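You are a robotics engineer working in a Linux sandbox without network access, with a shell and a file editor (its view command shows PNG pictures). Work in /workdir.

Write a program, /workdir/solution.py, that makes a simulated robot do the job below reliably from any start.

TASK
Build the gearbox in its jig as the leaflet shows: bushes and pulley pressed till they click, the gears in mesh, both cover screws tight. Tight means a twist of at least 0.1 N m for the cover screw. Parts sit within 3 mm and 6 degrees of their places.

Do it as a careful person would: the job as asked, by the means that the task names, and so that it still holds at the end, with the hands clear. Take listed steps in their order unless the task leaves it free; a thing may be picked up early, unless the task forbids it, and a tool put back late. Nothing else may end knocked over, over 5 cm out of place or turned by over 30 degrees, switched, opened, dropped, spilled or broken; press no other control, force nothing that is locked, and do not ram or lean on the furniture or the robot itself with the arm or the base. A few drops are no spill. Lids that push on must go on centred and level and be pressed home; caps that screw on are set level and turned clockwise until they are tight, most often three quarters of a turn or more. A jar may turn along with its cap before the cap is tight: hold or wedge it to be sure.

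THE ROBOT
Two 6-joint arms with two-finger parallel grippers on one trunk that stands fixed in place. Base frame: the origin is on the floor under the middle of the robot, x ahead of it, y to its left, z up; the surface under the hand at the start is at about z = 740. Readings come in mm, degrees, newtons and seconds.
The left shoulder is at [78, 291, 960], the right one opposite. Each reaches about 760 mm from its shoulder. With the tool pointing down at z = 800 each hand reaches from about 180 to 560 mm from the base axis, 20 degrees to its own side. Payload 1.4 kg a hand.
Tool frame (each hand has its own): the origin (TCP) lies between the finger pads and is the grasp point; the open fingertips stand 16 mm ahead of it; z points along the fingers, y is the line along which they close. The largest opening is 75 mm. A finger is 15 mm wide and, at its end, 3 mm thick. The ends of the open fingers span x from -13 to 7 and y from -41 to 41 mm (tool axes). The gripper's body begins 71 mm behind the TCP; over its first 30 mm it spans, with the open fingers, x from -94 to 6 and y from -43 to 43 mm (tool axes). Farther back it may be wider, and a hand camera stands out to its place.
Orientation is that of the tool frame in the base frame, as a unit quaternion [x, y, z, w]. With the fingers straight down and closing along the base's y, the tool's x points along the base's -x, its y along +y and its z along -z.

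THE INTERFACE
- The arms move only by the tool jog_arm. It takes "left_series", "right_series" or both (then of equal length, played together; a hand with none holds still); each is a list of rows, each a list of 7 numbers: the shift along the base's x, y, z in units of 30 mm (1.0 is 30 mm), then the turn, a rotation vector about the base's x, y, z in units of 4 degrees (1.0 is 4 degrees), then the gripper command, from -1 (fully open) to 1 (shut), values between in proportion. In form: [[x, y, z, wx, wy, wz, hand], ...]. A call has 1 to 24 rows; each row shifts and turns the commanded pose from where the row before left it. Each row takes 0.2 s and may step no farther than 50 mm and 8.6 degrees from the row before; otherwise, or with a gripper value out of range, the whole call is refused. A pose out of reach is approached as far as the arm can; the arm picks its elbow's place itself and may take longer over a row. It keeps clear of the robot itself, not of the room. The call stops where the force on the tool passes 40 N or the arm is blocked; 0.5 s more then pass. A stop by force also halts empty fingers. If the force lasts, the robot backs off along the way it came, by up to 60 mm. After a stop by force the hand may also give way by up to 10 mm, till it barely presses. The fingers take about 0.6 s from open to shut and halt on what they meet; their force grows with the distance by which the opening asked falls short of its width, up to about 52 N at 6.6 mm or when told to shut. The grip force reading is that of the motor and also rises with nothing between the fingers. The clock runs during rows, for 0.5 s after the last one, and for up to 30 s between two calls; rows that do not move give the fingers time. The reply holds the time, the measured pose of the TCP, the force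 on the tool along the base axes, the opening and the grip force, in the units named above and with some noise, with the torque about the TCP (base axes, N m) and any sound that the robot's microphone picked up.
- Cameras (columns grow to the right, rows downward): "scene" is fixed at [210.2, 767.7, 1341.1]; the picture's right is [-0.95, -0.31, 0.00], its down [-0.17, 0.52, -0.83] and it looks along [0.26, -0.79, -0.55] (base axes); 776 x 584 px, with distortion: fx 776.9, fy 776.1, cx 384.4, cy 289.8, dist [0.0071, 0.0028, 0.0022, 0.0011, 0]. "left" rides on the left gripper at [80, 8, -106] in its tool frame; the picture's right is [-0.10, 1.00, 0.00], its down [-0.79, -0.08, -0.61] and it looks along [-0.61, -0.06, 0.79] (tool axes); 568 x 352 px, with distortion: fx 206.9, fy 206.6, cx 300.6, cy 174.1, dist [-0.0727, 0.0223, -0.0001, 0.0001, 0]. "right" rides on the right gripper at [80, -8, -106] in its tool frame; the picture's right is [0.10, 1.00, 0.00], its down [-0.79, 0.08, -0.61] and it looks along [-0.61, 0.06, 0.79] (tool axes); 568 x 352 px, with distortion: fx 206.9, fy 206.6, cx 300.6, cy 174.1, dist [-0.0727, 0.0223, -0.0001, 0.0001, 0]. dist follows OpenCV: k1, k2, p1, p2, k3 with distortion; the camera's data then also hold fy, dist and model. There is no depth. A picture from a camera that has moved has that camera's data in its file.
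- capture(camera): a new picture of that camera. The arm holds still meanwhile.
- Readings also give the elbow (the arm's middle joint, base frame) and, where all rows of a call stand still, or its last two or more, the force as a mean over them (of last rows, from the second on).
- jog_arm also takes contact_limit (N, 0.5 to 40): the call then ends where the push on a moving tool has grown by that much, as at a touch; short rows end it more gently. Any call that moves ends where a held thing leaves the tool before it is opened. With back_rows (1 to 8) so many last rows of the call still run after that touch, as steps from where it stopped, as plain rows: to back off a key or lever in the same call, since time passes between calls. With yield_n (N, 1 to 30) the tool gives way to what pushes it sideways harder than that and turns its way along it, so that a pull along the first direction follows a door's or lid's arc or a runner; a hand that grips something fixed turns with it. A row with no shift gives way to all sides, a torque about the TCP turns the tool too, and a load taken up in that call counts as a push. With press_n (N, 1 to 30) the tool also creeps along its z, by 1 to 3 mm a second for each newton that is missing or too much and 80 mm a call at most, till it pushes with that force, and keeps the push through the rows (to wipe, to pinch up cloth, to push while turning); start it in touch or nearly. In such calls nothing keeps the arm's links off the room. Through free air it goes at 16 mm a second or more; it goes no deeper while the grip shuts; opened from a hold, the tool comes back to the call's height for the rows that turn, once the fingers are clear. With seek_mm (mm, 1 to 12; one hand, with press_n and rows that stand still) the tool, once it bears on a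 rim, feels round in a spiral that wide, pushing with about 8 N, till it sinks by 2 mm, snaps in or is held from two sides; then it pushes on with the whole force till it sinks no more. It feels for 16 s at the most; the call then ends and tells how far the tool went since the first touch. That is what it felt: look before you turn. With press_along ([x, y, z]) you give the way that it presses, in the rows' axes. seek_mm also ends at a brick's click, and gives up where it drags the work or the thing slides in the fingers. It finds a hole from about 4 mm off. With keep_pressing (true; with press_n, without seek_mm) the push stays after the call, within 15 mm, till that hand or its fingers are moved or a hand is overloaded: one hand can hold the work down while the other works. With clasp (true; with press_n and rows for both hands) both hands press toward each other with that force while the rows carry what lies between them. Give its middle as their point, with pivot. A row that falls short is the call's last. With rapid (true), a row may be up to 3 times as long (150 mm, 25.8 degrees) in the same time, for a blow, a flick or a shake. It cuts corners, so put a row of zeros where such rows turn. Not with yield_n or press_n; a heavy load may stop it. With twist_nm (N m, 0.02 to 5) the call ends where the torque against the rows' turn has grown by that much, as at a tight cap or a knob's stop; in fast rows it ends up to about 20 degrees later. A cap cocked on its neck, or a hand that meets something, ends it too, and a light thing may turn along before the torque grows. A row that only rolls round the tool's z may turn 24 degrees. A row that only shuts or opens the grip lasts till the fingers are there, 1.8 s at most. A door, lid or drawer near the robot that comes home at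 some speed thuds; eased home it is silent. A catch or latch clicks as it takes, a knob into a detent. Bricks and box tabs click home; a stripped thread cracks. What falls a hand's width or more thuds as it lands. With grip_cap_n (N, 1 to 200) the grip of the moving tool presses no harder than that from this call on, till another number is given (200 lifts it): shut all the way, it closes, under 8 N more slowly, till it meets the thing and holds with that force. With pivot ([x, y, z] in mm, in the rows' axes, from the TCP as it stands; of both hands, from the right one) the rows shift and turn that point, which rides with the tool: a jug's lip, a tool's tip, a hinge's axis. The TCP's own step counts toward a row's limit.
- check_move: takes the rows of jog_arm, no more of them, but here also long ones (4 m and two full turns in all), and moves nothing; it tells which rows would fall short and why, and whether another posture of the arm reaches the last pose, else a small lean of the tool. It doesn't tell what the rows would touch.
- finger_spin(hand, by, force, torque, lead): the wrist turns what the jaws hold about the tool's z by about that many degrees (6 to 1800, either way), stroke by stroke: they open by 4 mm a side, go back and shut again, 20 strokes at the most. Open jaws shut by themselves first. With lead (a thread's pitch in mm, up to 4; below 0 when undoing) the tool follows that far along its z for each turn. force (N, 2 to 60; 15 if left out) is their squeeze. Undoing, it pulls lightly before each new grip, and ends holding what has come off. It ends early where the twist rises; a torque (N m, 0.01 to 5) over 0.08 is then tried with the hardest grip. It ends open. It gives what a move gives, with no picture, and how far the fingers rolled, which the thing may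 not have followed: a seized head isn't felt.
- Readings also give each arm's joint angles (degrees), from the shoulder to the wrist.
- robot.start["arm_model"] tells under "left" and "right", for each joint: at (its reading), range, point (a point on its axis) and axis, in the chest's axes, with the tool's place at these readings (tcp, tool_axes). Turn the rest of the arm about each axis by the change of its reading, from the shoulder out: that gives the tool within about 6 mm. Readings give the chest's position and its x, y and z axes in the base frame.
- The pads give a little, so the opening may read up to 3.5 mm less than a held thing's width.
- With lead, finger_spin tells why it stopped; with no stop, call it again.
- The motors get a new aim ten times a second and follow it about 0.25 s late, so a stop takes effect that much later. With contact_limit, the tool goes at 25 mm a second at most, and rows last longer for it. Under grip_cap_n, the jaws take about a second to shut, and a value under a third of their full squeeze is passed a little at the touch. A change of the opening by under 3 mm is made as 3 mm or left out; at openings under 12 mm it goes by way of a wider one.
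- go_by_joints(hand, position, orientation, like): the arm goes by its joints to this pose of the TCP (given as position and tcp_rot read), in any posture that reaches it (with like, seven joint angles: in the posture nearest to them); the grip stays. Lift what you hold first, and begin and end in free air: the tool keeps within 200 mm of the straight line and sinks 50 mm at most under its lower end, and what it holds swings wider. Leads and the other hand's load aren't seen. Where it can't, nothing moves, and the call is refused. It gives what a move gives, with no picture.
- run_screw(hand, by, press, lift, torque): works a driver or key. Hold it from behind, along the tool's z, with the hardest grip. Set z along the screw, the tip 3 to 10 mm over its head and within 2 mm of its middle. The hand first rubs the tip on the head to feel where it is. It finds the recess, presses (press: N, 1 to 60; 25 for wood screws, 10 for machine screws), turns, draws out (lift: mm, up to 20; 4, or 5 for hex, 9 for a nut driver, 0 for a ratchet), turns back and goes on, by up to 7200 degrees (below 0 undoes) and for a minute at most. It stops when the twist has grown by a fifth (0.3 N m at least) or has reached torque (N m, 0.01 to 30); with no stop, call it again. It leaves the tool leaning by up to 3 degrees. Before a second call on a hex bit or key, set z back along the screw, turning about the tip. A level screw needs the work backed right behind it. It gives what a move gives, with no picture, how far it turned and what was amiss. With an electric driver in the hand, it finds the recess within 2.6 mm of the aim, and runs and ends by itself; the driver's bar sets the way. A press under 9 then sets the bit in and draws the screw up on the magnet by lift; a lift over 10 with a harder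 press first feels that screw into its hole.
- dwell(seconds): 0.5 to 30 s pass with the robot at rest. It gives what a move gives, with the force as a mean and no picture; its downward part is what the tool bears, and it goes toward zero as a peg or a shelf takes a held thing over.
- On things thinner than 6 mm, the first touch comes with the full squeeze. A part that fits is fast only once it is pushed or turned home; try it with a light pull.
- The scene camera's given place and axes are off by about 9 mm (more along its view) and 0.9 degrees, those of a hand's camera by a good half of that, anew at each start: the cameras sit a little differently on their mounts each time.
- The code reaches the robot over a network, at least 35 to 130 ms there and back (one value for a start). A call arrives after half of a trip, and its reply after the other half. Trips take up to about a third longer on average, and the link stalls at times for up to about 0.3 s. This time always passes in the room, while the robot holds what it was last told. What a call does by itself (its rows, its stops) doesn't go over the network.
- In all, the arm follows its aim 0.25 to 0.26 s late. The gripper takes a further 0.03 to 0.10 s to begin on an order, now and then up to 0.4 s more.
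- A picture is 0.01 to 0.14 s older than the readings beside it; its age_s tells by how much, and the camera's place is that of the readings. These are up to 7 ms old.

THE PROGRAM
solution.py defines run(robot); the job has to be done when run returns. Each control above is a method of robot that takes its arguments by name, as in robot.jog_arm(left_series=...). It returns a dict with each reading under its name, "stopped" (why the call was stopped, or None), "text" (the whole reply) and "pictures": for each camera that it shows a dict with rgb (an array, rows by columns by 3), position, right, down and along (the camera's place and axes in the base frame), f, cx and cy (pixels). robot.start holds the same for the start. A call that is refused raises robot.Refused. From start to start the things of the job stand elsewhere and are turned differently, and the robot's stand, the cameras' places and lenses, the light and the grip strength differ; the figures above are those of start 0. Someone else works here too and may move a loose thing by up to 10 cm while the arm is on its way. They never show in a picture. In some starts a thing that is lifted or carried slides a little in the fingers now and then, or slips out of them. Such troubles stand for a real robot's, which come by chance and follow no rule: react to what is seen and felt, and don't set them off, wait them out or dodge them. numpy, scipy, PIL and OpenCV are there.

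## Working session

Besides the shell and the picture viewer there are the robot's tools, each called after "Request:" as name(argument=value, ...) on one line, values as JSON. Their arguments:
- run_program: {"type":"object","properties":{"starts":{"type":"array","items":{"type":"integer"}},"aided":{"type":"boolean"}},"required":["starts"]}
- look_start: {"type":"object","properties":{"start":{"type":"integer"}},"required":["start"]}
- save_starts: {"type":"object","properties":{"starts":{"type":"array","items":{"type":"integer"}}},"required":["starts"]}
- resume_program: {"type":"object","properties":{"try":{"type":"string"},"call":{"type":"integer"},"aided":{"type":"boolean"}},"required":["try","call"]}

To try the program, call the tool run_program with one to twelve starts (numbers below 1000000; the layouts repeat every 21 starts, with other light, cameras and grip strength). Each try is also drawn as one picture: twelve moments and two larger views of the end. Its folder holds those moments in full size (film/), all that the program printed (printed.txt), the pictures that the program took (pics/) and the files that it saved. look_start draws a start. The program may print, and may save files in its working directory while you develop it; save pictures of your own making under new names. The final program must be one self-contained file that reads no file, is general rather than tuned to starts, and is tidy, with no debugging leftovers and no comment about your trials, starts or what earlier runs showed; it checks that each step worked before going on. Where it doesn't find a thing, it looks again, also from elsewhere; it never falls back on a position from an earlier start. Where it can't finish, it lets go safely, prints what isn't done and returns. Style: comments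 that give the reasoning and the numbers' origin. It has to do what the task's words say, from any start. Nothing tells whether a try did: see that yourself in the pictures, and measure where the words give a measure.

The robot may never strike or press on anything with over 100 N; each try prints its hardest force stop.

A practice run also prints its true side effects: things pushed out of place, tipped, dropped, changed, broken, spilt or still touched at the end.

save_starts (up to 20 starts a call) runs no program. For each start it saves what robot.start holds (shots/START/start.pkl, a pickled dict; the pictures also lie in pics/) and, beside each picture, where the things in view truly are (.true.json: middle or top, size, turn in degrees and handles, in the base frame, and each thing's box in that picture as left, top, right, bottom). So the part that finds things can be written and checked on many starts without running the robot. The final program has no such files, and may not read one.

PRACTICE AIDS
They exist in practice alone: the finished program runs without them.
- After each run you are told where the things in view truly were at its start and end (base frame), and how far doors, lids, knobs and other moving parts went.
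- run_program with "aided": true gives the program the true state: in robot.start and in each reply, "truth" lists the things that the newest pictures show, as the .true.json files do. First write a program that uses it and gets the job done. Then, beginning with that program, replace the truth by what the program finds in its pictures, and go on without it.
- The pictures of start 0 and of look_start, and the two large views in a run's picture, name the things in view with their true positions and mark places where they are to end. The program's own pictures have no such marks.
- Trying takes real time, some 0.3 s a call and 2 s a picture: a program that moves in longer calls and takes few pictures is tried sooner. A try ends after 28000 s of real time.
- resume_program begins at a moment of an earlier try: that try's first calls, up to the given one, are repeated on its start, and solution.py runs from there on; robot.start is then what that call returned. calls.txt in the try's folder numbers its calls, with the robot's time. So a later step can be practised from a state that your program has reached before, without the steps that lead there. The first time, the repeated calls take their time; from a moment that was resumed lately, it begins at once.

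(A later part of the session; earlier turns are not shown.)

```bash
cd /workdir; cat src/f_world.py src/g_arm.py
```

```text
from c_shapes import *
# ---------------------------------------------------------------- the kit, the bench and the hands

def fixtures(jig):
    """The bench and what is screwed to it or belongs to the other kit, placed from the jig's middle."""
    plate = [box((-47.7, 47.7), (-94.8, 94.8), (0, 10), WHITE, 1.4)]
    for a in (-1, 1):
        plate.append(box((-18, 18), (a * 72.3, a * 84.5), (10, 17), BROWN, 0.2))
        for b in (-1, 1):
            plate.append(box((a * 29.8, a * 42), (b * 44, b * 66.1), (10, 17), BROWN, 0.2))
            plate.append(Round(10, 11.7, 3.3, BLACK, at=(a * 40, b * 87)))
    solids = {
        "bench": [box((-238, 500), (-900, 315), (-30, 0), GREEN)],
        "jig": plate,
        "rack": [box((-174.8, -5.2), (-216.8, -183.2), (0, 17.7), BROWN), box((-190, 10), (-210, -190), (0, 4), UNKNOWN)],
        "holder": [box((43.1, 76.9), (-166.9, -133.1), (0, 31.8), BROWN), box((50, 70), (-181, -119), (0, 4), UNKNOWN)],
        "driver": [Round(31, 52, 3, UNKNOWN, at=(60, -150)), Round(48, 112, 13, UNKNOWN, at=(60, -150))],
        "other kit": [box((-175, -45), (-330, -294), (0, 52), UNKNOWN), box((-175, -45), (-398, -362), (0, 46), UNKNOWN),
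                      box((-164, -108), (-322, -302), (50, 130), UNKNOWN), box((-75, -53), (-348, -276), (50, 112), UNKNOWN),
                      box((-165, -55), (-390, -370), (40, 106), UNKNOWN), box((-15, 25), (-340, -280), (0, 45), UNKNOWN),
                      box((-200, 40), (-720, -410), (0, 44), UNKNOWN)],
        "leaflets": [Block([(143, -176, 0), (188, 257, 0), (280, -190, 275), (325, 243, 275), (400, -203, 0), (445, 230, 0)], UNKNOWN),
                     Block([(108, -320, 0), (108, -750, 0), (245, -320, 275), (245, -750, 275), (370, -320, 0), (370, -750, 0)], UNKNOWN)],
    }
    return {name: Thing(name, parts, upright(*jig, TABLE)) for name, parts in solids.items()}


def case_solids():
    ends = [box((s * 58, s * 72), (-29.5, 29.5), (0, 26), BLACK, 2.7) for s in (-1, 1)]
    sides = [box((-72, 72), (s * 25.5, s * 29.5), (0, 26), BLACK, 2.7) for s in (-1, 1)]
    return ends + sides + [box((-60, 60), (-26, 26), (0, 8), BLACK)]


SHAPES = {
    "case": case_solids,
    "cover": lambda: [box((-72, 72), (-29.5, 29.5), (0, 23), GLASS, 2.7)],
    "bush": lambda: [Round(0, 5.5, 5.9, BRASS), Round(5.5, 14, 7.05, BRASS, bevel=0.3)],
    "stepped shaft": lambda: [Round(0, 48, 4, STEEL), Round(48, 60, 3, STEEL)],
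    "short shaft": lambda: [Round(0, 46, 4, STEEL)],
    "black shaft": lambda: [Round(0, 66, 4, BLACK)],
    "cream gear": lambda: [Round(0, 7.8, 23.55, CREAM), Round(7.8, 26, 10.2, CREAM)],
    "pinion": lambda: [Round(0, 8.3, 10.3, BRASS), Round(8.3, 26, 6.7, BRASS)],
    "spacer": lambda: [Round(0, 9, 7, RED, bevel=0.3)],
    "blue gear": lambda: [Round(0, 7, 23.55, BLUE), Round(7, 17, 8.1, BLUE)],
    "screw": lambda: [Round(0, 30, 2.4, STEEL), Round(30, 33.3, 4.8, STEEL, bevel=0.8)],
    "pulley": lambda: [Round(0, 2.5, 16, RED), Round(2.5, 7, 15, RED, 12), Round(7, 11.5, 12, RED, 15), Round(11.5, 14, 16, RED)],
}

# Masses in kg from volume and material; the other parts are too light to matter.
MASSES = {"case": 0.14, "cover": 0.11, "pinion": 0.03, "black shaft": 0.025, "stepped shaft": 0.02, "short shaft": 0.02}

# Cross-sections of a finger in the tool frame, measured in pictures from the other hand: z, the x of
# its front and back edges, and how far the inner and the outer face lie from the pad at these edges.
FINGER = ((16, 4.4, -5.3, 0.15, 2.5, 0.15, 1.7), (13.5, 7.2, -8.3, -0.1, 2.3, -0.1, 1.9), (-11, 7.2, -32.5, 0.5, 6.3, 1.3, 3.8),
          (-34, 7.5, -55, 2.5, 14.6, 3.2, 6.2), (-58, 8, -80, 3, 23, 4, 18))


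def camera_mount(side):
    """The hand camera's nominal pose in the tool frame, from the robot's description."""
    mirror = 1 if side == "left" else -1
    along = unit(np.array([-0.609, -0.061 * mirror, 0.791]))
    right = unit(np.cross(along, UP)) * 1.0
    return pose((80, 8 * mirror, -106), np.array([right, np.cross(along, right), along]).T)


def finger_solids(opening, material=UNKNOWN):
    solids = []
    for sign in (-1, 1):
        rings = [[(x, sign * (opening / 2 + y), z) for x, y in zip((front, front, back, back), faces)]
                 for z, front, back, *faces in FINGER]
        solids += [Block(a + b, material) for a, b in zip(rings, rings[1:])]
    return solids


@functools.cache
def hand_solids(side, opening, whole=True):
    mount = camera_mount(side)
    camera = apply(mount, list(itertools.product((-14, 14), (-14, 14), (-28, -0.5))))
    in_view = finger_solids(opening) + [
        box((-94, 8), (-45, 45), (-101, -66), UNKNOWN),
        box((-84, 9), (-opening / 2 - 26, opening / 2 + 26), (-74, -56), UNKNOWN)]
    behind = [Round(-195, -101, 33, UNKNOWN, at=(-44, 0)), Block(camera, UNKNOWN),
              box((-12, 80), (mount[1, 3] - 8, mount[1, 3] + 8), (-150, -118), UNKNOWN)]
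    return in_view + behind if whole else in_view


def surface_points(solids, spacing):
    """Points over the solids' faces and on all their corners; spacing(middle of a solid) says how close."""
    points = []
    for solid in solids:
        step, some = spacing(solid.middle), []
        for a, b, c in solid.corners[ConvexHull(solid.corners).simplices]:
            n = int(np.ceil(max(norm(a - b), norm(b - c), norm(a - c)) / step))
            i, j = np.triu_indices(n + 1)
            some.append(a + np.outer(i, b - a) / n + np.outer(n - j, c - a) / n)
        some = np.vstack([solid.corners, *some])
        first = np.unique(np.rint(some / (0.8 * step)), axis=0, return_index=True)[1]
        points += [some[first], solid.corners[:8 if len(solid.corners) <= 16 else 0]]
    return np.vstack(points)


def gap_to(points, thing, beyond=60.0):
    """For each point, its distance to the thing's nearest solid (a little less near edges),
    or `beyond` where it is farther than that."""
    gap = np.zeros(len(points)) + beyond
    local = apply(inverse(thing.T), points)
    close = np.flatnonzero(np.maximum(thing.low - local, local - thing.high).max(1) < beyond)
    if len(close):
        local = local[close]
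        gap[close] = np.min([gap[close]] + [(local @ s.planes[:, :3].T + s.planes[:, 3]).max(1) for s in thing.solids], axis=0)
    return gap


def lying(x, y, yaw):
    """A screw's pose on the bench, its tip at x, y. It rests on tip and head, so it rises by 5 degrees."""
    return pose((x, y, TABLE + 2.2), turn((0, 0, yaw)) @ turn((0, 85, 0)))


class Part(Thing):
    """A loose part of the kit, and the views that have shown it where it lies now."""

    def __init__(self, name, T):
        super().__init__(name, SHAPES[name](), T)
        self.skin = surface_points(self.solids, lambda middle: 6 if self.reach > 20 else 4)
        self.oblong = name in ("case", "cover", "screw")
        self.sightings = []

    @property
    def centre(self):
        return apply(self.T, self.middle)
from b_kin import *
from f_world import *
# ---------------------------------------------------------------- the arms

def weight_torque(points, axes, weights):
    """Torque in N m on each joint from weights, each given as (joints that carry it, where, kg)."""
    torque = np.zeros(6)
    for carried_by, at, mass in weights:
        arm = at - points[:carried_by]
        torque[:carried_by] += 9.81e-3 * mass * (arm[:, 0] * axes[:carried_by, 1] - arm[:, 1] * axes[:carried_by, 0])
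    return torque


class Calibration:
    """What lies between one arm's readings and its true pose, learnt from its camera's pictures.

    The rows are: joint offsets, sag per N m of weight, play in the gears, a nudge of the arm's base
    and a nudge of the camera on its mount. Sag, play and the base's tilt are what this make of arm
    measures on average; the spreads are how much one arm differs from the next. All is measured
    from the jig, so the base's nudge also takes up the error of the jig's first sighting."""

    USUAL = np.array([[0, 0.6, 0, 0, 0, 0], [0, 0.04, 0.04, 0.4, 0.85, 0], [0.11, 0.02, 0, 0, 0.06, 0.02],
                      [0, 0, 0, 0, -1.05, 0], [0, 0, 0, 0, 0, 0]])
    SPREAD = np.array([[0.8, 0.8, 0.9, 3, 2.2, 2.8], [1e-3, 0.02, 0.04, 0.1, 0.3, 1e-3], [0.03, 0.01, 0.02, 0.02, 0.03, 0.02],
                       [20, 18, 5, 0.3, 0.45, 0.5], [4, 4, 5.5, 0.45, 0.45, 0.45]])
    # What stays unexplained from picture to picture, and between a finger's outline and its model.
    SCATTER = np.diag([0.45, 0.45, 0.3, 0.06, 0.06, 0.09]) ** 2
    FINGER_SCATTER = np.diag([0.3, 0.3, 0.3, 0.3, 0.3, 0.3]) ** 2

    def __init__(self, side):
        self.side, self.values = side, self.USUAL.copy()
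        self.covariance = np.diag(self.SPREAD.ravel() ** 2)
        self.sightings, self.finger_sightings = [], []
        self.load = np.zeros(3), 0.0                # its middle in the tool frame, and its mass

    @property
    def base(self):
        return pose(BASES[self.side] + self.values[3, :3], turn(self.values[3, 3:])) @ pose(-BASES[self.side])

    @property
    def mount(self):
        return nudged(camera_mount(self.side), self.values[4])

    def bends(self, joints, play):
        """The three causes of a joint's error, each per unit of its value."""
        T, points, axes = forward(self.side, joints)
        # Rough masses of upper arm, forearm, wrist and gripper, and what the gripper carries.
        weights = [(2, (points[1] + points[2]) / 2, 1.5), (3, (points[2] + points[3]) / 2, 1.0),
                   (4, (points[3] + points[4]) / 2, 0.4), (6, apply(T, (-36, 0, -106)), 1.0),
                   (6, apply(T, self.load[0]), self.load[1])]
        return np.array([np.ones(6), weight_torque(points, axes, weights), -play])

    def tool(self, joints, play):
        return self.base @ forward(self.side, joints + np.sum(self.values[:3] * self.bends(joints, play), 0))[0]

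    def joints_for(self, T):
        """The joint readings at which the tool truly has the pose T, and their degrees to spare."""
        joints, spare = joints_for(self.side, inverse(self.base) @ T)
        joints = joints - np.sum(self.values[:3] * self.bends(joints, np.zeros(6)), 0)
        return joints, min(spare + 1.5, spare_at(joints))

    def camera(self, joints, play, bends=None):
        """The camera's true pose and its change with each of the thirty values."""
        bends = self.bends(joints, play) if bends is None else bends
        T, points, axes = forward(self.side, joints + np.sum(self.values[:3] * bends, 0))
        base = self.base
        T, points, axes = base @ T, apply(base, points), axes @ base[:3, :3].T
        camera = T @ self.mount
        by_joint = np.c_[np.radians(np.cross(axes, camera[:3, 3] - points)), axes].T
        by_base = np.eye(6)
        by_base[:3, 3:] = np.radians(np.cross(np.eye(3), camera[:3, 3] - points[0])).T
        return camera, np.hstack([by_joint * b for b in bends] + [by_base, np.kron(np.eye(2), T[:3, :3])])

    def expect(self, joints, play):
        """Where the camera should be, with the covariance of that."""
        camera, slopes = self.camera(joints, play)
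        return camera, slopes @ self.covariance @ slopes.T + self.SCATTER

    def saw_bench(self, joints, play, T, stiffness, pull):
        soften = np.linalg.inv(np.eye(6) + stiffness @ self.SCATTER)
        self.sightings.append((joints, self.bends(joints, play), T, soften @ stiffness, soften @ pull))
        # The first pictures are the most varied, the last ones are nearest to the work in hand.
        self.sightings = self.sightings[:24] + self.sightings[24:][-50:]
        self.solve()

    def saw_fingers(self, T, stiffness, pull):
        soften = np.linalg.inv(np.eye(6) + stiffness @ self.FINGER_SCATTER)
        self.finger_sightings.append((T, soften @ stiffness, soften @ pull))
        self.solve()

    def solve(self):
        for _ in range(3 if len(self.sightings) < 12 else 1):
            normal = np.diag(self.SPREAD.ravel() ** -2.0)
            wish = normal @ (self.USUAL - self.values).ravel()
            terms = [(*self.camera(joints, None, bends), *rest) for joints, bends, *rest in self.sightings]
            terms += [(self.mount, np.eye(30)[24:], *seen) for seen in self.finger_sightings]
            for expected, slopes, T, stiffness, pull in terms:
                miss = step_between(expected, T)
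                weight = 1.0 if len(self.sightings) < 8 else 1 / np.sqrt(1 + miss @ stiffness @ miss / 20)
                normal = normal + weight * slopes.T @ stiffness @ slopes
                wish = wish + weight * slopes.T @ (stiffness @ miss + pull)
            self.covariance = np.linalg.inv(normal)
            self.values = self.values + (self.covariance @ wish).reshape(5, 6)


class Arm:
    """One arm: its readings, its true pose, and moves given as true poses."""

    # Degrees by which friction holds each joint behind its command, measured in free air.
    DRAG = np.array([0.13, 0.4, 0.25, 0.3, 0.28, 0.22])
    # N m for each degree that a joint is held off its command, measured by pressing on the bench.
    STIFFNESS = np.radians([80.0, 80, 80, 10, 10, 10])

    def __init__(self, robot, side):
        self.robot, self.side = robot, side
        self.calibration = Calibration(side)
        self.joints, self.play, self.droop = None, np.zeros(6), np.zeros(6)
        self.held, self.held_at = None, None
        self.heard, self.adrift = [], False
        self.note(robot.start)
        self.command, self.grip = self.read.copy(), 1 - self.opening / 37.5

    def note(self, reply):
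        self.reply = reply
        reading = lambda name: reply[f"{self.side}_{name}"]
        self.read = pose(reading("position"), Rotation.from_quat(reading("tcp_rot")).as_matrix())
        self.opening, self.force = reading("opening"), np.array(reply.get(f"{self.side}_mean force", reading("force")))
        self.torque = np.array(reading("ft_torque"))
        self.heard += [line[6:].strip() for line in reply.get("text", "").splitlines() if line.startswith("heard:")]
        joints = joints_for(self.side, self.read)[0]
        if self.joints is not None:
            self.play = np.clip(self.play + (joints - self.joints) / 0.15, -1, 1)
        self.joints = joints
        self.place(self.calibration.tool(self.joints, self.play))

    def carry(self, part, held_at=None):
        self.held, self.held_at = part, held_at
        self.calibration.load = (apply(held_at, part.middle), MASSES.get(part.name, 0.0)) if part else (np.zeros(3), 0.0)

    def place(self, T):
        self.T = T
        if self.held:
            self.held.T = self.T @ self.held_at

    @property
    def at(self):
        return self.T[:3, 3]

    def jog(self, commands, opening=None, rest=0, **options):
        """Send commanded poses, one row each unless it is too long. Gives the last reply."""
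        if opening is not None:
            self.grip = 1 - np.clip(opening, 0, 75) / 37.5
        steps, last = [], self.command
        for T in commands:
            step = step_between(last, T)
            count = int(np.ceil(max(norm(step[:3]) / 45, norm(step[3:]) / 8, 1)))
            steps, last = steps + [step / count] * count, T
        steps += [np.zeros(6)] * rest
        for first in range(0, len(steps), 24):
            batch = steps[first:first + 24]
            rows = [[*map(float, step / [30, 30, 30, 4, 4, 4]), float(self.grip)] for step in batch]
            reply = self.robot.jog_arm(**{f"{self.side}_series": rows}, **options)
            self.note(reply)
            for step in batch:
                self.command = nudged(self.command, step)
            if reply["stopped"] or "out of reach" in reply["text"]:
                self.command, self.adrift = self.read.copy(), True
                break
        return reply

    def bias(self, joints):
        """How far the command has to lie from the joints for them to stay where they are."""
        T, points, axes = forward(self.side, joints)
        middle, mass = self.calibration.load
        return self.droop - weight_torque(points, axes, [(6, apply(T, middle), mass)]) / self.STIFFNESS

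    def follow(self, path, learn=0.0, **options):
        """Run along a row of joint angles, each command led by the joints' drag and droop.

        In free air, the share `learn` of the miss at the end is put down to droop. After a stop,
        though, the robot has changed its command, and the whole miss tells by how much."""
        commands, last = [], self.joints
        lead = joints_for(self.side, self.command)[0] - self.joints - self.bias(self.joints)
        for joints in path:
            lead = np.clip(lead + 2 * (joints - last), -self.DRAG, self.DRAG)
            commands.append(forward(self.side, joints + lead + self.bias(joints))[0])
            last = joints
        reply = self.jog(commands, **options)
        if learn and not reply["stopped"]:
            if self.adrift or np.abs(last - self.joints).max() > 2.5:
                self.drifted = step_between(self.command, forward(self.side, self.joints + lead + self.bias(self.joints))[0])
                self.command, self.adrift = forward(self.side, self.joints + lead + self.bias(self.joints))[0], False
            else:
                self.droop = np.clip(self.droop + learn * (last - self.joints), -1.5, 1.5)
        return reply

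    def line(self, T, speed=60.0, **options):
        """Go straight to the true pose T at about `speed` mm a second, slower at both ends."""
        step = step_between(self.T, T)
        rows = max(norm(step[:3]), 3 * norm(step[3:]), 0.1) / (0.2 * speed)
        offset = self.joints - self.calibration.joints_for(self.T)[0]
        shares = eased(rows) if speed > 15 else np.linspace(0, 1, int(np.ceil(rows)) + 1)[1:]
        return self.follow([self.calibration.joints_for(nudged(self.T, step * share))[0] + offset * (1 - share)
                            for share in shares], **options)

    def settle(self, T, within=0.6, upward=1.0, tries=4):
        """Creep to T in free air till the miss is `within` mm sideways and `upward` mm in height."""
        for _ in range(tries):
            miss = step_between(self.T, T)
            if norm(miss[:2]) < within and abs(miss[2]) < upward and norm(miss[3:]) < 0.8:
                return
            self.line(T, 10 if norm(miss[:3]) < 6 else 40, learn=0.4)

    def push(self, force, at=(0, 0, 12), rows=3, and_back=False, **options):
        """Bear with the tool's point `at` on what is under it, with a force given in base axes, by as much
        command as the soft joints need for it. A plain overshoot would push some 30 degrees aslant."""
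        start = joints_for(self.side, self.command)[0]
        T, points, axes = forward(self.side, self.joints)
        bend = np.sum(np.cross(apply(T, at) - points, force) * axes, axis=1) / 1000 / self.STIFFNESS
        shares = np.linspace(0, 1, rows + 1)
        shares = np.r_[shares[1:], 1, shares[-2::-1] if and_back else []]
        return self.jog([forward(self.side, start + bend * share)[0] for share in shares], **options)

    def set_opening(self, opening, **options):
        return self.jog([], opening, rest=3, **options)


def eased(rows):
    """Shares of a way that would take `rows` rows at full speed, starting and ending gently."""
    speeds = np.r_[0.4, 0.8, np.ones(max(0, int(np.ceil(rows - 2.4)))), 0.7, 0.35, 0.15]
    return np.cumsum(speeds) / speeds.sum()
```

```bash
cd /workdir; cat src/h_cell.py src/i_survey.py
```

```text
from e_vision import *
from g_arm import *
# ---------------------------------------------------------------- the workplace: looking and travelling

class Cell:
    """Both arms and all that is known to stand on the bench."""

    def __init__(self, robot):
        self.robot = robot
        self.arms = {side: Arm(robot, side) for side in SIDES}
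        self.fixtures, self.parts = {}, []
        self.landmarks = []                 # things whose pose is sure enough to place a camera by
        self.keep_off = []                  # room that may hold things not yet found
        self.skins = {}

    def tell(self, *words):
        pass

    @property
    def things(self):
        return [*self.fixtures.values(), *self.parts]

    @property
    def jig(self):
        return self.fixtures["jig"].at

    def obstacles(self, *but):
        return [thing for thing in self.things + self.keep_off if thing not in but]

    def scene(self, view):
        """All that a hand camera's new view may show, with its own hand where it belongs in the picture."""
        arm = self.arms[view.side]
        tool = view.T @ inverse(arm.calibration.mount)
        if arm.held:
            arm.held.T = tool @ arm.held_at
        view.hands = [Thing("hand", hand_solids(arm.side, arm.opening, False), tool), self.body(self.arms[OTHER[view.side]])]
        return self.things + view.hands

    def picture(self, camera):
        return View(self.robot.capture(camera=camera)["pictures"][camera], camera)

    def look(self, arm):
        """Take a picture, find the camera's true pose from it and improve the arm's calibration."""
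        view = self.picture(arm.side)
        prior, spread = arm.calibration.expect(arm.joints, arm.play)
        view.T, view.joints, view.play = prior.copy(), arm.joints, arm.play
        doubt = np.sqrt(np.diag(spread))
        doubt = doubt[3:].max() + doubt[:3].max() / 4                   # degrees, for things 230 mm away
        if not arm.calibration.sightings:
            seen_at = Chart(self.jig[:2] - 220, self.jig[:2] + 220).plate(view)
            view.T = shifted(view.T, np.r_[self.jig[:2] - seen_at, 0])
        elif doubt > 1.2:
            swing_view(view, self.landmarks, self.scene(view), min(2.2 * doubt, 9))
        stiffness, pull, view.matched, expected = fit_view(view, self.landmarks, lambda: self.scene(view), prior, spread,
                                                           12 if doubt > 1.2 else 4)
        if view.matched >= (max(80, 0.6 * expected) if doubt > 1.2 else max(25, 0.45 * expected)):
            arm.calibration.saw_bench(arm.joints, arm.play, view.T, stiffness, pull)
        else:
            view.T, view.matched = prior, 0
        self.tell("look", arm.side, view.matched, expected, step_between(prior, view.T))
        arm.place(view.T @ inverse(arm.calibration.mount))
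        self.scene(view)
        return view

    def sight_fingers(self, arm, view):
        """Find where the camera sits on the hand, from the empty fingers' outline in a view, if that is clear."""
        calibration, kept = arm.calibration, view.T
        fingers = [Thing("fingers", finger_solids(75 if arm.opening > 73 else arm.opening, BLACK), pose())]
        prior, spread = calibration.mount, calibration.covariance[24:, 24:] + calibration.FINGER_SCATTER
        view.T = prior.copy()
        if not calibration.finger_sightings:
            swing_view(view, fingers, fingers, 7)
        stiffness, pull, matched, expected = fit_view(view, fingers, lambda: fingers, prior, spread, 7, nearest=-26)
        if matched > 0.6 * expected:
            calibration.saw_fingers(view.T, stiffness, pull)
        view.T = kept
        self.tell("fingers", matched, expected)
        return matched > 0.6 * expected

    def body(self, arm):
        """An arm's hand and forearm as a thing to keep clear of."""
        T, points, _ = forward(arm.side, arm.joints)
        links = apply(inverse(T), np.vstack([np.linspace(points[2], points[3], 4), points[4:5]]))
        return Thing("arm", hand_solids(arm.side, arm.opening) + [box(*[(c - 45, c + 45) for c in p], UNKNOWN) for p in links], arm.T)

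    def skin(self, arm, opening):
        """Points on the hand, each with the extra room that it needs: little at the fingertips,
        whose place is known best."""
        key = arm.side, round(opening)
        if key not in self.skins:
            points = surface_points(hand_solids(*key), lambda middle: 4 if middle[2] > -20 else 8 if middle[2] > -55 else 14)
            self.skins[key] = points, np.interp(points[:, 2], (-70, -10), (5, 0))
        return self.skins[key]

    def clearance(self, arm, T, opening, things, carried=None):
        """The least distance from any of the things to the arm with its tool at T, and to the
        points `carried` (in the tool frame)."""
        points, room = self.skin(arm, opening)
        if carried is not None:
            points, room = np.vstack([points, carried]), np.r_[room, np.zeros(len(carried))]
        joints = forward(arm.side, joints_for(arm.side, T)[0])[1]
        links = np.vstack([np.linspace(joints[2], joints[3], 6), joints[4:5]])
        points, room = np.vstack([apply(T, points), links]), np.r_[room, np.full(len(links), 48.0)]
        return min((gap_to(points, thing, room + 30) - room).min() for thing in things)

    def route(self, arm, T, opening=None, wanted=12.0):
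        """Joint angles along a clear way to T, or None. The joints move in step, and in the
        middle of the way the shoulder lifts and the elbow folds as far as is needed."""
        start, goal = arm.joints, arm.calibration.joints_for(T)[0]
        opening = max(arm.opening, opening or 0)
        things = self.obstacles(arm.held) + [self.body(self.arms[OTHER[arm.side]])]
        carried = apply(arm.held_at, arm.held.skin) if arm.held else None
        tool = lambda joints: arm.calibration.tool(joints, arm.play)
        ends = [self.clearance(arm, tool(joints), opening, things, carried) - 1.5 for joints in (start, goal)]
        share = np.linspace(0, 1, 41)
        for lift, fold, steep in ((0, 0, 1), (4, 0, 2), (8, 2, 2), (14, 5, 2), (14, 5, 5), (22, 10, 3), (22, 10, 7), (32, 20, 4), (32, 20, 9)):
            arch = np.minimum(1, steep * np.sin(np.pi * share))[:, None] * [0, -lift, fold, 0, 0, 0]
            onward = np.clip(0.5 + (share - 0.5) * (1 + 0.05 * (steep - 1)), 0, 1)
            path = start + onward[:, None] * (goal - start) + arch
            poses = [tool(joints) for joints in path]
            steps = np.array([step_between(a, b) for a, b in zip(poses, poses[1:])])
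            gone = np.r_[0, np.cumsum(np.maximum(norm(steps[:, :3]), 4.5 * norm(steps[:, 3:])) + 1e-6)]
            along = lambda mm: np.array([np.interp(mm, gone, column) for column in path.T]).T
            checks = np.arange(8, gone[-1], 12)
            needs = np.minimum(wanted, np.minimum(ends[0] + checks / 5, ends[1] + (gone[-1] - checks) / 5))
            if all(spare_at(joints) > 0 and self.clearance(arm, tool(joints), opening, things, carried) > need
                   for joints, need in zip(along(checks), needs)):
                return along(eased(gone[-1] / 32) * gone[-1])
        return None

    def travel(self, arm, T, opening=None):
        path = self.route(arm, T, opening)
        if path is None:
            raise Failed("no clear way for the arm")
        reply = arm.follow(path, learn=0.15, opening=opening)
        if reply["stopped"]:
            raise Failed(f"the {arm.side} arm was stopped on its way: {reply['stopped']}")

    def viewpoints(self, arm, target, distance, elevation, bearing=None):
        """Tool poses from which the camera sees `target` clear of the fingers, best first: from about
        this distance, this many degrees above the level and, if given, looking in this direction."""
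        mount, radial = arm.calibration.mount, heading(target - BASES[arm.side])
        axes = np.array([tool_axes(radial + yaw, pitch) for yaw in range(-120, 121, 20) for pitch in range(-42, 51, 7)])
        poses, costs = [], []
        for (u, v), far in itertools.product(((0, -0.3), (0, -0.5), (-0.45, -0.35), (0.45, -0.35)), (1, 1.25, 1.6)):
            rays = axes @ mount[:3, :3] @ unit(np.array([u, v, 1]))
            T = np.tile(np.eye(4), (len(axes), 1, 1))
            T[:, :3, :3], T[:, :3, 3] = axes, target - far * distance * rays - axes @ mount[:3, 3]
            joints, spare = joints_for(arm.side, inverse(arm.calibration.base) @ T)
            cost = (np.abs(np.degrees(np.arcsin(-rays[:, 2])) - elevation) / 12 + 4 * (far - 1) + abs(u) + abs(v)
                    + np.abs(joints - arm.joints).max(1) / 70)
            if bearing is not None:
                cost += np.abs(wrap(heading(rays.T) - bearing)) / 20
            poses.append(T)
            costs.append(np.where((spare > 6) & (T[:, 2, 3] > TABLE + 35), cost, np.inf))
        poses, costs = np.vstack(poses), np.concatenate(costs)
        things = self.obstacles(arm.held)
        for number in np.argsort(costs)[:min(250, np.isfinite(costs).sum())]:
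            T = poses[number]
            eye = apply(T, mount[:3, 3])
            blocked = cast(eye, unit(target - eye)[None], self.things)[0][0] < norm(target - eye) - 30
            if not blocked and self.clearance(arm, T, 75, things) > 16 and self.route(arm, T, 75) is not None:
                yield T

    def peer(self, target, distance=150, elevation=60, bearing=None, arm=None):
        """Go and look at a point, with this arm or else the nearer one. None if there is no view of it."""
        nearer = sorted(self.arms.values(), key=lambda arm: norm(target - BASES[arm.side]))
        for arm in [arm] if arm else nearer:
            self.make_room(arm)
            for T in self.viewpoints(arm, target, distance, elevation, bearing):
                self.travel(arm, T, None if arm.held else 75)
                return self.look(arm)
        return None

    def park(self, arm):
        """Out to the arm's own side, above everything on the bench."""
        joints = np.array([15.0 if arm.side == "left" else -15.0, 0, 95, 72, 0, 0])
        if np.abs(arm.joints - joints).max() > 8:
            self.travel(arm, arm.calibration.tool(joints, arm.play))

    def make_room(self, arm):
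        self.park(self.arms[OTHER[arm.side]])
from h_cell import *
# ---------------------------------------------------------------- finding the jig and the parts

# The loose parts in the order in which they are sought, the plainest first: how many there are, their
# materials, the height at which they show best, and their least width and their area at that height.
KIT = {"case": (1, [BLACK], 13, 30, 8500), "cover": (1, [GLASS], 11, 30, 8500), "blue gear": (1, [BLUE], 4, 22, 1740),
       "cream gear": (1, [CREAM], 4, 22, 1740), "pulley": (1, [RED], 7, 15, 800), "spacer": (1, [RED], 4.5, 4, 150),
       "pinion": (1, [BRASS], 5, 9, 330), "bush": (3, [BRASS], 7, 4, 160), "screw": (2, [STEEL, WHITE], 3.5, 3, 180)}
RACK = {"stepped shaft": (-160, -200, 4), "short shaft": (-125, -200, 4), "black shaft": (-90, -200, 4)}
OUR_SIDE = np.array([(-240, -312), (175, 318)])     # from the jig: between the bench's edges, the leaflet and the other kit
MATCH = 0.45                                        # a part's outline matches by 0.6 to 0.9 where it lies, and under 0.3 elsewhere


class Survey(Cell):
    """Finds the jig, calibrates the arms on it, and finds the parts."""

    def glimpses(self):
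        """Pictures that may show the jig, each with the doubt of its camera's pose."""
        scene_doubt, hand_doubt = spread_of(shift=(12, 12, 12), turns=(1, 1, 1)), spread_of(shift=(25, 25, 10), turns=(3, 3, 3))
        yield View(self.robot.start["pictures"]["scene"]), scene_doubt
        for side, y in (("left", 110), ("right", -110)):
            self.make_room(self.arms[side])
            self.travel(self.arms[side], pose((380, y, 1030), tool_axes(0, 25)))
            yield self.picture(side), hand_doubt
            yield self.picture("scene"), scene_doubt

    def find_jig(self):
        for view, spread in self.glimpses():
            found = fixtures(Chart((300, -400), (800, 400)).plate(view))
            landmarks = [found[name] for name in ("jig", "rack", "holder")]
            swing_view(view, landmarks, list(found.values()), 1.4)
            matched, expected = fit_view(view, landmarks, lambda: list(found.values()), view.given, spread, 7)[2:]
            self.tell("jig", found["jig"].at, matched, expected)
            if matched > max(150, 0.5 * expected):
                self.fixtures, self.landmarks = found, landmarks
                self.parts = [Part(name, pose(self.jig + at)) for name, at in RACK.items()]
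                self.keep_off = [Thing("parts", [box(*OUR_SIDE.T, (0, 27), UNKNOWN)], pose(self.jig))]
                return
        raise Failed("the jig is not to be seen")

    def calibrate(self, arm):
        """Look at the jig in unlike postures till the arm's errors are known. Gives the views."""
        self.make_room(arm)
        outward, views, fingers = 1 if arm.side == "left" else -1, [], 0
        # Each: how far to the arm's side of the jig to aim, from how far, the hand's pitch and its yaw from the arm's plane.
        postures = ((0, 320, 10, 0), (40, 250, -10, 0), (60, 220, 25, -50), (0, 200, 25, 50), (20, 190, 0, -100),
                    (0, 180, 40, 0), (-40, 190, -20, 40), (0, 170, 10, 0))
        for number, (aside, distance, pitch, yaw) in enumerate(postures * 2):
            if len(views) >= 7 and number >= len(postures) and fingers >= 2:
                return views
            target = self.jig + (-20, aside * outward, 10)
            for farther, flatter in itertools.product((0, 30, 60), range(0, 41, 8)):
                R = tool_axes(heading(target - BASES[arm.side]) + yaw * outward, pitch + flatter)
                T = pose(target - R @ (camera_mount(arm.side)[:3, 3] + (distance + farther) * unit(np.array([-0.25, 0, 1]))), R)
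                opening = (75, 0)[number % 2]
                if arm.calibration.joints_for(T)[1] > 3 and self.route(arm, T, 75) is not None \
                        and self.clearance(arm, T, 75, self.obstacles()) > (25, 25, 18, 12)[min(len(views), 3)]:
                    self.travel(arm, T, opening)
                    view = self.look(arm)
                    views += [view] * (view.matched > 0)
                    fingers += self.sight_fingers(arm, view)
                    break
        if len(views) < 5 or not fingers:
            raise Failed(f"the {arm.side} camera does not make out the jig and its own fingers")
        return views

    def fit_outline(self, part, sightings, doubt=0.0):
        """Match a part that lies on the bench to its outline in some views, searching `doubt` mm around
        first. Gives the share of the outline that matches."""
        if doubt:
            seek_thing(part, sightings, doubt, np.arange(-3, 4) * 50 / part.reach if part.oblong else (0,))
        spread = spread_of(shift=(1.5, 1.5, 0), turns=(0, 0, 3 * part.oblong), lever=part.at - part.centre)
        return fit_thing(part, sightings, spread)[1]

    def trials(self, name, patch):
        """The poses in which a part could make this patch on a chart."""
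        middle = patch.mean(0)
        yaw = heading(np.linalg.eigh(np.cov(patch.T))[1][:, 1])
        if name == "screw":
            return [lying(*(middle - 19 * circle(np.radians(way))[:2]), way) for way in (yaw, yaw + 180)]
        return [upright(*middle, TABLE, yaw)]

    def search(self, name, chart, masks):
        """The places on a chart where the views show a part of this kind, the best match first."""
        materials, height, thinnest, area = KIT[name][1:]
        found = []
        patches = [patch for patch in chart.patches(chart.shares(masks, height, materials), thinnest)
                   if 0.35 < len(patch) * chart.STEP ** 2 / area < 3]
        for patch in patches[:12]:
            middle = np.r_[patch.mean(0), TABLE + height]
            pixels = {view: view.project(middle)[0] for view in masks}
            views = [view for view, pixel in pixels.items() if view.shows(pixel, 8) and masks[view][int(pixel[1]), int(pixel[0])]]
            views = sorted(views, key=lambda view: norm(view.eye - middle) / view.focal[0])[:3]
            parts = [Part(name, T) for T in self.trials(name, patch)]
            shares = [self.fit_outline(part, [(view, self.things + view.hands + [part]) for view in views], 9 if part.reach > 40 else 4)
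                      for part in parts]
            self.tell("candidate", name, middle, round(len(patch) * chart.STEP ** 2 / area, 2), len(views), np.array(shares))
            found.append((max(shares), parts[np.argmax(shares)]))
        return [part for share, part in sorted(found, key=lambda pair: -pair[0]) if share > MATCH]

    def find_in(self, views, wanted, low, high):
        """Add the parts named in `wanted` that the views show between two corners. Gives the names still wanted."""
        standing = [thing for name, thing in self.fixtures.items() if name != "bench"]
        masks = {view: view.open_to(standing + view.hands) for view in views}
        chart, wanted = Chart(low, high), list(wanted)
        for part, view in itertools.product(self.parts, views):
            view.cover_up(masks[view], part)
        for name in [name for name in KIT if name in wanted]:
            for part in self.search(name, chart, masks):
                if name in wanted and all(gap_to(part.centre[None], other)[0] > 2 for other in self.parts):
                    wanted.remove(name)
                    self.parts.append(part)
                    for view in views:
                        view.cover_up(masks[view], part)
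        return wanted

    def sweep(self, distance, aside):
        """Views that together cover our side of the bench, each turned `aside` from the arm's plane."""
        views = []
        for side, spots in (("left", ((-150, 60), (-150, 220), (50, 220), (100, 60))),
                            ("right", ((-150, -90), (-110, -250), (70, -230), (100, -70)))):
            for spot in spots:
                target = self.jig + (*spot, 0)
                views.append(self.peer(target, distance, 65, heading(target - BASES[side]) + aside, self.arms[side]))
        return [view for view in views if view]

    def find_parts(self, wanted, views=()):
        """Look over the bench, again and from elsewhere if need be, till all the wanted parts are found."""
        views = list(views)
        for distance, aside in ((230, 0), (180, 45), (180, -45)):
            views += self.sweep(distance, aside)
            wanted = self.find_in(views, wanted, *(self.jig[:2] + OUR_SIDE))
            if not wanted:
                return
            views = []
        raise Failed("not to be found: " + ", ".join(wanted))

    def survey(self):
        self.find_jig()
        views = self.calibrate(self.arms["right"]) + self.calibrate(self.arms["left"])
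        for view in views:
            view.T = self.arms[view.side].calibration.expect(view.joints, view.play)[0]
        self.find_parts([name for name, (count, *_) in KIT.items() for _ in range(count)], views)
        self.keep_off = []
```

```bash
cd /workdir; cat src/i_plan.py src/j_hands.py
```

```text
from h_cell import *
# ---------------------------------------------------------------- choosing grasps

# For each part: the width where it is held, and how far above its foot the fingers end, as a rule and at most.
HOLDS = {"case": (59.0, 11.0, 14), "cover": (59.0, 6.0, 14), "bush": (14.1, 7.3, 10), "stepped shaft": (8.0, 32.0, 38),
         "short shaft": (8.0, 30.0, 36), "black shaft": (8.0, 34.0, 50), "cream gear": (20.5, 12.0, 19),
         "pinion": (13.5, 12.0, 20), "spacer": (14.0, 2.0, 5), "blue gear": (16.2, 9.0, 12.5), "pulley": (32.0, 1.5, 9),
         "screw": (9.6, 1.2, 2.5)}
PITCHES = range(-50, 61, 5)


def tool_over(point, yaw, pitch):
    """The tool's pose at which the fingers reach down to `point`, the pads' ends right above it."""
    R = tool_axes(yaw, pitch)
    # A fingertip's two corners are rounded by 3 mm about these points.
    lowest = min(R[2] @ corner for corner in ((4, 0, 13), (-3.8, 0, 13))) - 3
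    middle = R @ (np.interp(pitch, (-45, -15, 0, 15, 45), (-8, -2.5, 0, 1.5, 2.5)), 0, 12)
    return pose(np.asarray(point) - [middle[0], middle[1], lowest], R)


class Grip:
    """A way to hold a part: the tool's pose in the part's frame, the width between the pads, the gap
    beside each pad as the hand comes down, and a cost for what makes it less sure than the best."""

    def __init__(self, T, width, cost, slack=5.0):
        self.T, self.width, self.cost, self.slack = T, width, cost, slack


@functools.cache
def grips(name, makeshift=False):
    """The ways to hold a part. Makeshift ones only serve to fetch it out of a tight or far place."""
    # The finger's edges slope evenly, and the camera sees best, at a pitch of about 15 degrees.
    slant = lambda pitch: ((pitch - 15) / 35) ** 2
    if name in ("case", "cover"):
        across = [Grip(tool_over((x, 0, height), 0, pitch), 59.0, slant(pitch) / 2 + (x / 30) ** 2 + extra)
                  for pitch in PITCHES for x in range(-60, 61, 15)
                  for height, extra in ((HOLDS[name][1], 0), (14, 1))[:2 if pitch > 45 else 1]]
        by_end_wall = [Grip(tool_over((65 * end, 0, 11), 90, pitch), 14.0, 2 + slant(pitch)) for pitch in PITCHES for end in (-1, 1)]
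        return across + by_end_wall if name == "case" else across
    variants = [(0, 0, 5)] + makeshift * [(0, 0, 2.5), (-4, 0, 2.5), (4, 0, 2.5), (0, 1, 2.5), (-4, 1, 2.5), (4, 1, 2.5)]
    width, height, highest = HOLDS[name]
    found = []
    for pitch, (aside, high, slack) in itertools.product(PITCHES, variants):
        cost = slant(pitch) + abs(aside) / 2 + 2 * high + (5 - slack) / 2
        if name == "screw":
            # Standing a screw up adds 85 degrees to the pitch, so it is best taken at -30.
            cost += 0 if makeshift else ((pitch + 30) / 12) ** 2 - slant(pitch)
            found += [Grip(inverse(lying(0, 0, 0)) @ tool_over((31.5 + aside / 2, 0, TABLE + (height, highest)[high]), yaw, pitch),
                           width, cost / 2, slack) for yaw in (0, 180)]
        elif pitch >= -25:
            found.append(Grip(tool_over((aside, 0, (height, highest)[high]), 0, pitch), width, cost, slack))
    return found


def likenesses(name, T):
    """The poses in which a part at T looks the same and can be held in the same way."""
    step = 180 if name in ("case", "cover") else 360 if lean(T) > 45 else 10
    return np.array([T @ upright(0, 0, 0, yaw) for yaw in range(0, 360, step)])


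class Stop:
    """A pose at which a hand takes or leaves a part, coming straight down by `rise` mm."""

    def __init__(self, cell, arm, part_T, grip, opening, rise, things, least):
        self.cell, self.arm, self.part_T, self.grip, self.T = cell, arm, part_T, grip, part_T @ grip.T
        self.opening, self.rise, self.things, self.least = opening, rise, things, least

    def room(self):
        # The fingertips come close to whatever the part stands on, so the lowest pose counts less.
        room = self.cell.clearance(self.arm, self.T, self.opening, self.things)
        room = room + 8 if room > 0 else -1
        for height in (5, *np.arange(15, self.rise + 6, 12)) if room > 0 else ():
            room = min(room, self.cell.clearance(self.arm, shifted(self.T, height * UP), self.opening, self.things))
        return room

    @property
    def cost(self):
        return np.inf if self.room < 1.0 else self.least + 6 / self.room


def strain(arm, T, rise):
    """How awkward tool poses are for the arm: a nearly stretched arm is unsteady, and a wrist far
    round leaves no room to correct."""
    both = np.array([T, T])
    both[1, :, 2, 3] += rise
    joints, spare = joints_for(arm.side, inverse(arm.calibration.base) @ both)
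    joints = joints - arm.calibration.values[0]
    spare = np.minimum(spare + 1.5, np.minimum(joints - LOWEST, HIGHEST - joints).min(-1)).min(0)
    return np.where(spare < 2, np.inf, 12 / np.maximum(spare, 2) + (joints[0, :, 4] / 70) ** 2 + (joints[0, :, 5] / 130) ** 2)


def cheapest(candidates):
    """The best of some stops, without working out the room of those that can't win."""
    best, lowest = None, np.inf
    for stop in candidates:
        if stop.least + 0.8 >= lowest:
            break
        if stop.cost < lowest:
            best, lowest = stop, stop.cost
    return best


class Planner:
    """Works out how to bring one part to its place: in one go, or by way of a rest on the bench,
    where it is taken again with another grip or by the other hand."""

    def __init__(self, cell, part):
        self.cell, self.part, self.known = cell, part, {}
        self.things = [thing for thing in cell.things if thing is not part]

    def stops(self, arm, grip, T, slack, rise):
        """The reachable stops for a grip on the part at T, the least awkward first."""
        key = arm.side, id(grip), T.tobytes(), slack, rise
            poses = likenesses(self.part.name, T)
            least = strain(arm, poses @ grip.T, rise)
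            self.known[key] = [Stop(self.cell, arm, poses[n], grip, min(75, grip.width + 2 * slack), rise, self.things, least[n])
                               for n in np.argsort(least) if least[n] < np.inf]

    def leg(self, start, goal, rises, makeshift=False, limit=np.inf):
        """The best way to take the part at `start` and leave it at `goal`: its cost and the two stops."""
        pairs = []
        for arm, grip in itertools.product(self.cell.arms.values(), grips(self.part.name, makeshift)):
            picks = self.stops(arm, grip, start, grip.slack, rises[0])
            places = picks and self.stops(arm, grip, goal, 3.0, rises[1])
            if places:
                pairs.append((grip.cost + picks[0].least + places[0].least, grip, picks, places))
        best = limit, None, None
        for least, grip, picks, places in sorted(pairs, key=lambda pair: pair[0]):
            if least + 1.5 >= best[0]:
                break
            place = cheapest(places)
            pick = place and cheapest(picks)
            if pick and grip.cost + pick.cost + place.cost < best[0]:
                best = grip.cost + pick.cost + place.cost, pick, place
        return best

    def rests(self):
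        """Free places on the bench for the part, those with most room and nearest to an arm first."""
        name, jig = self.part.name, self.cell.fixtures["jig"].at
        spots = jig + np.array(list(itertools.product(range(-205, 60, 15), range(-165, 290, 15), [0])))
        others = [thing for thing in self.things if thing.name != "bench"]
        room = np.min([gap_to(spots + 5 * UP, thing, 90) for thing in others], axis=0)
        out = np.min([norm((spots - base)[:, :2]) for base in BASES.values()], axis=0)
        rank, chosen = np.maximum(np.abs(out - 390), 40) / 4 - np.minimum(room, 70), []
        for n in np.argsort(rank):
            if room[n] > min(self.part.reach, 30) + 12 and all(norm(spots[n] - other) > 50 for other in chosen):
                chosen.append(spots[n])
        for spot in chosen[:14]:
            for yaw in range(0, 360, 30) if name == "screw" else range(0, 180, 15) if name in ("case", "cover") else [0]:
                T = lying(*(spot - 20 * circle(np.radians(yaw)))[:2], yaw) if name == "screw" else upright(*spot, yaw)
                skin = apply(T, self.part.skin)
                if (skin[:, :2] > jig[:2] - [225, 900]).all() and skin[:, 1].max() < jig[1] + 300 \
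                        and min(gap_to(skin, thing).min() for thing in others) > 10:
                    yield T

    def first_leg(self, goal, rise, out_of=20):
        """The two stops of the first carry toward `goal`, and whether that ends at the goal."""
        lowest, pick, place = self.leg(self.part.T, goal, (out_of, rise))
        best = pick, place, True
        detour = 6.0
        for rest in self.rests() if lowest > detour + 4 else ():
            onward = self.leg(rest, goal, (20, rise), limit=lowest - detour - 2)
            if onward[1]:
                cost, pick, place = self.leg(self.part.T, rest, (out_of, 15), True, lowest - detour - onward[0])
                if pick:
                    lowest, best = cost + detour + onward[0], (pick, place, False)
        return best
from i_plan import *
# ---------------------------------------------------------------- taking, holding and putting down

# Where to try a part that misses its hole: the chamfers catch it from about a millimetre off.
SEARCH = np.vstack([np.zeros((2, 3)), 1.2 * circle(np.radians([0, 180, 60, 240, 120, 300])),
                    2.3 * circle(np.radians(np.arange(12) * 150))])


class Hands(Cell):
    """Takes parts and brings them to where they are wanted."""

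    def tell(self, *words):
        pass

    def locate(self, part, view, doubt=0.0):
        """Refine where a part lies, from a new view; with a `doubt` in mm, search that far first.
        Gives the share of its outline that matches."""
        part.sightings = (part.sightings[-3:] if not doubt else []) + [(view, self.scene(view))]
        oblong = part.name in ("case", "cover", "screw")
        if doubt:
            seek_thing(part, part.sightings, doubt, oblong * np.arange(-3, 4) * 150 / part.reach / 3 if oblong else (0,))
        spread = spread_of(shift=(1.5, 1.5, 0), turns=(0, 0, 3 * oblong), lever=part.at - apply(part.T, part.middle))
        return fit_thing(part, part.sightings, spread)[1]

    def take(self, part, stop):
        arm, racked = stop.arm, "shaft" in part.name
        part.T = stop.part_T
        target = lambda height=0.0: shifted(part.T @ stop.grip.T, height * UP)
        self.travel(arm, target(stop.rise), stop.opening)
        for height in (7, 0):
            view = self.look(arm, [part])
            if not racked:
                before = part.T.copy()
                self.tell("locate", view.matched, view.surprise, self.locate(part, view, 6 if height else 0), step_between(before, part.T))
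            arm.line(target(height), 40 if height else 12, learn=0.5)
        arm.settle(target(), 1.2, 0.8)
        self.tell("at grasp", step_between(arm.T, target()))
        arm.jog([], 0, rest=7)
        stood, nominal = part.T, inverse(stop.grip.T)
        arm.held, arm.held_at, part.sightings, part.sure = part, nominal, [], False
        view = self.look(arm)
        # The pads centre the part and square it to them; in their plane it stays as it stood.
        arm.grasped = nudged(nominal, step_between(nominal, inverse(arm.T) @ stood) * [1, 0, 1, 0, 1, 0])
        self.tell("opening", arm.opening, stop.grip.width, view.matched, view.surprise, step_between(nominal, inverse(arm.T) @ stood))
        arm.carry(part, arm.grasped)
        up = shifted(arm.T, stop.rise * UP)
        arm.line(up, 30, learn=0.5)
        self.tell("lifted", step_between(arm.T, up), arm.droop)
        self.check_hold(arm, self.look(arm))

    def check_hold(self, arm, view):
        """Refine how the held part sits in the fingers."""
        part, arm.held_at = arm.held, arm.grasped
        scene = self.scene(view)
        spread = spread_of(arm.T, (0.6, 0.3, 0.6), (0.3, 0.7, 0.3), part.at - apply(arm.T, (0, 0, 10)))
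        covariance, share = fit_thing(part, [(view, scene)], spread)
        arm.held_at = inverse(arm.T) @ part.T
        self.tell("in hand", part.name, round(share, 2), step_between(arm.grasped, arm.held_at), "cam", view.matched, view.surprise)
        return share

    def hover(self, arm, goal, height, within=0.5):
        """Hold the part `height` above the pose `goal`, by sight."""
        target = lambda: shifted(goal @ inverse(arm.held_at), height * UP)
        arm.line(target(), 30, learn=0.5)
        self.check_hold(arm, self.look(arm))
        arm.settle(target(), within)
        self.tell("hover", step_between(arm.held.T, shifted(goal, height * UP)))

    def lower(self, arm, goal, height, speed=12, **options):
        """Send the held part straight to `height` above `goal`; gives the height that it got to."""
        arm.line(shifted(goal @ inverse(arm.held_at), height * UP), speed, **options)
        return arm.held.at[2] - goal[2, 3]

    def thread(self, arm, goal, mouth, force=4.0):
        """Start the held part into its hole, or onto its shaft, which it meets `mouth` mm above `goal`.

        The arm is too soft to slide a part about, so it sets it down, bears on it to let the chamfers
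        guide it, and lifts it to try again a little aside. Gives the goal as it was found."""
        for number, aside in enumerate(SEARCH):
            aim = shifted(goal, aside)
            if number % 4 == 0:
                self.hover(arm, aim, mouth + 3)
            else:
                self.lower(arm, aim, mouth + 3, learn=0.2)
                arm.settle(shifted(aim @ inverse(arm.held_at), (mouth + 2.5) * UP), 0.6, 1.2, 2)
            met = self.lower(arm, aim, mouth - 4.5, 10)
            if met > mouth - 3.2:
                arm.push(-force * UP, arm.held_at[:3, 3])
            self.tell("try", number, aside[:2], met, arm.held.at - goal[:3, 3], arm.force)
            if arm.held.at[2] - goal[2, 3] < mouth - 3.2:
                return shifted(goal, (arm.held.at - goal[:3, 3]) * [0.5, 0.5, 0])
            self.lower(arm, aim, mouth + 3, 20)
        raise Failed(f"the {arm.held.name} would not go in")

    def press_home(self, arm, top, opening=0.0):
        """Press on the point `top` with the fingertips till the snap is heard. The kit's push fits take up to 25 N."""
        R = arm.T[:3, :3]
        corner = min(((4, 0, 13), (-3.8, 0, 13)), key=lambda corner: R[2] @ corner)
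        on_top = pose(top + 3 * UP - R @ corner, R)
        arm.line(shifted(on_top, 6 * UP), 30, learn=0.3)
        arm.set_opening(opening)
        self.look(arm)
        arm.settle(shifted(on_top, 4 * UP), 0.8, 1.5)
        arm.line(shifted(on_top, -3 * UP), 12)
        self.tell("on top", step_between(on_top, arm.T), arm.force)
        for force in (22, 30, 36):
            if "snap" not in arm.heard:
                arm.push(-force * UP, corner, 5, and_back=True)
                self.tell("press", force, step_between(on_top, arm.T), arm.force, arm.heard)
        arm.line(shifted(on_top, 12 * UP), 30, learn=0.3)
        return "snap" in arm.heard

    def let_go(self, arm, slack=3.0):
        arm.carry(None)
        arm.jog([], arm.opening + 2 * slack + 2, rest=5)
```

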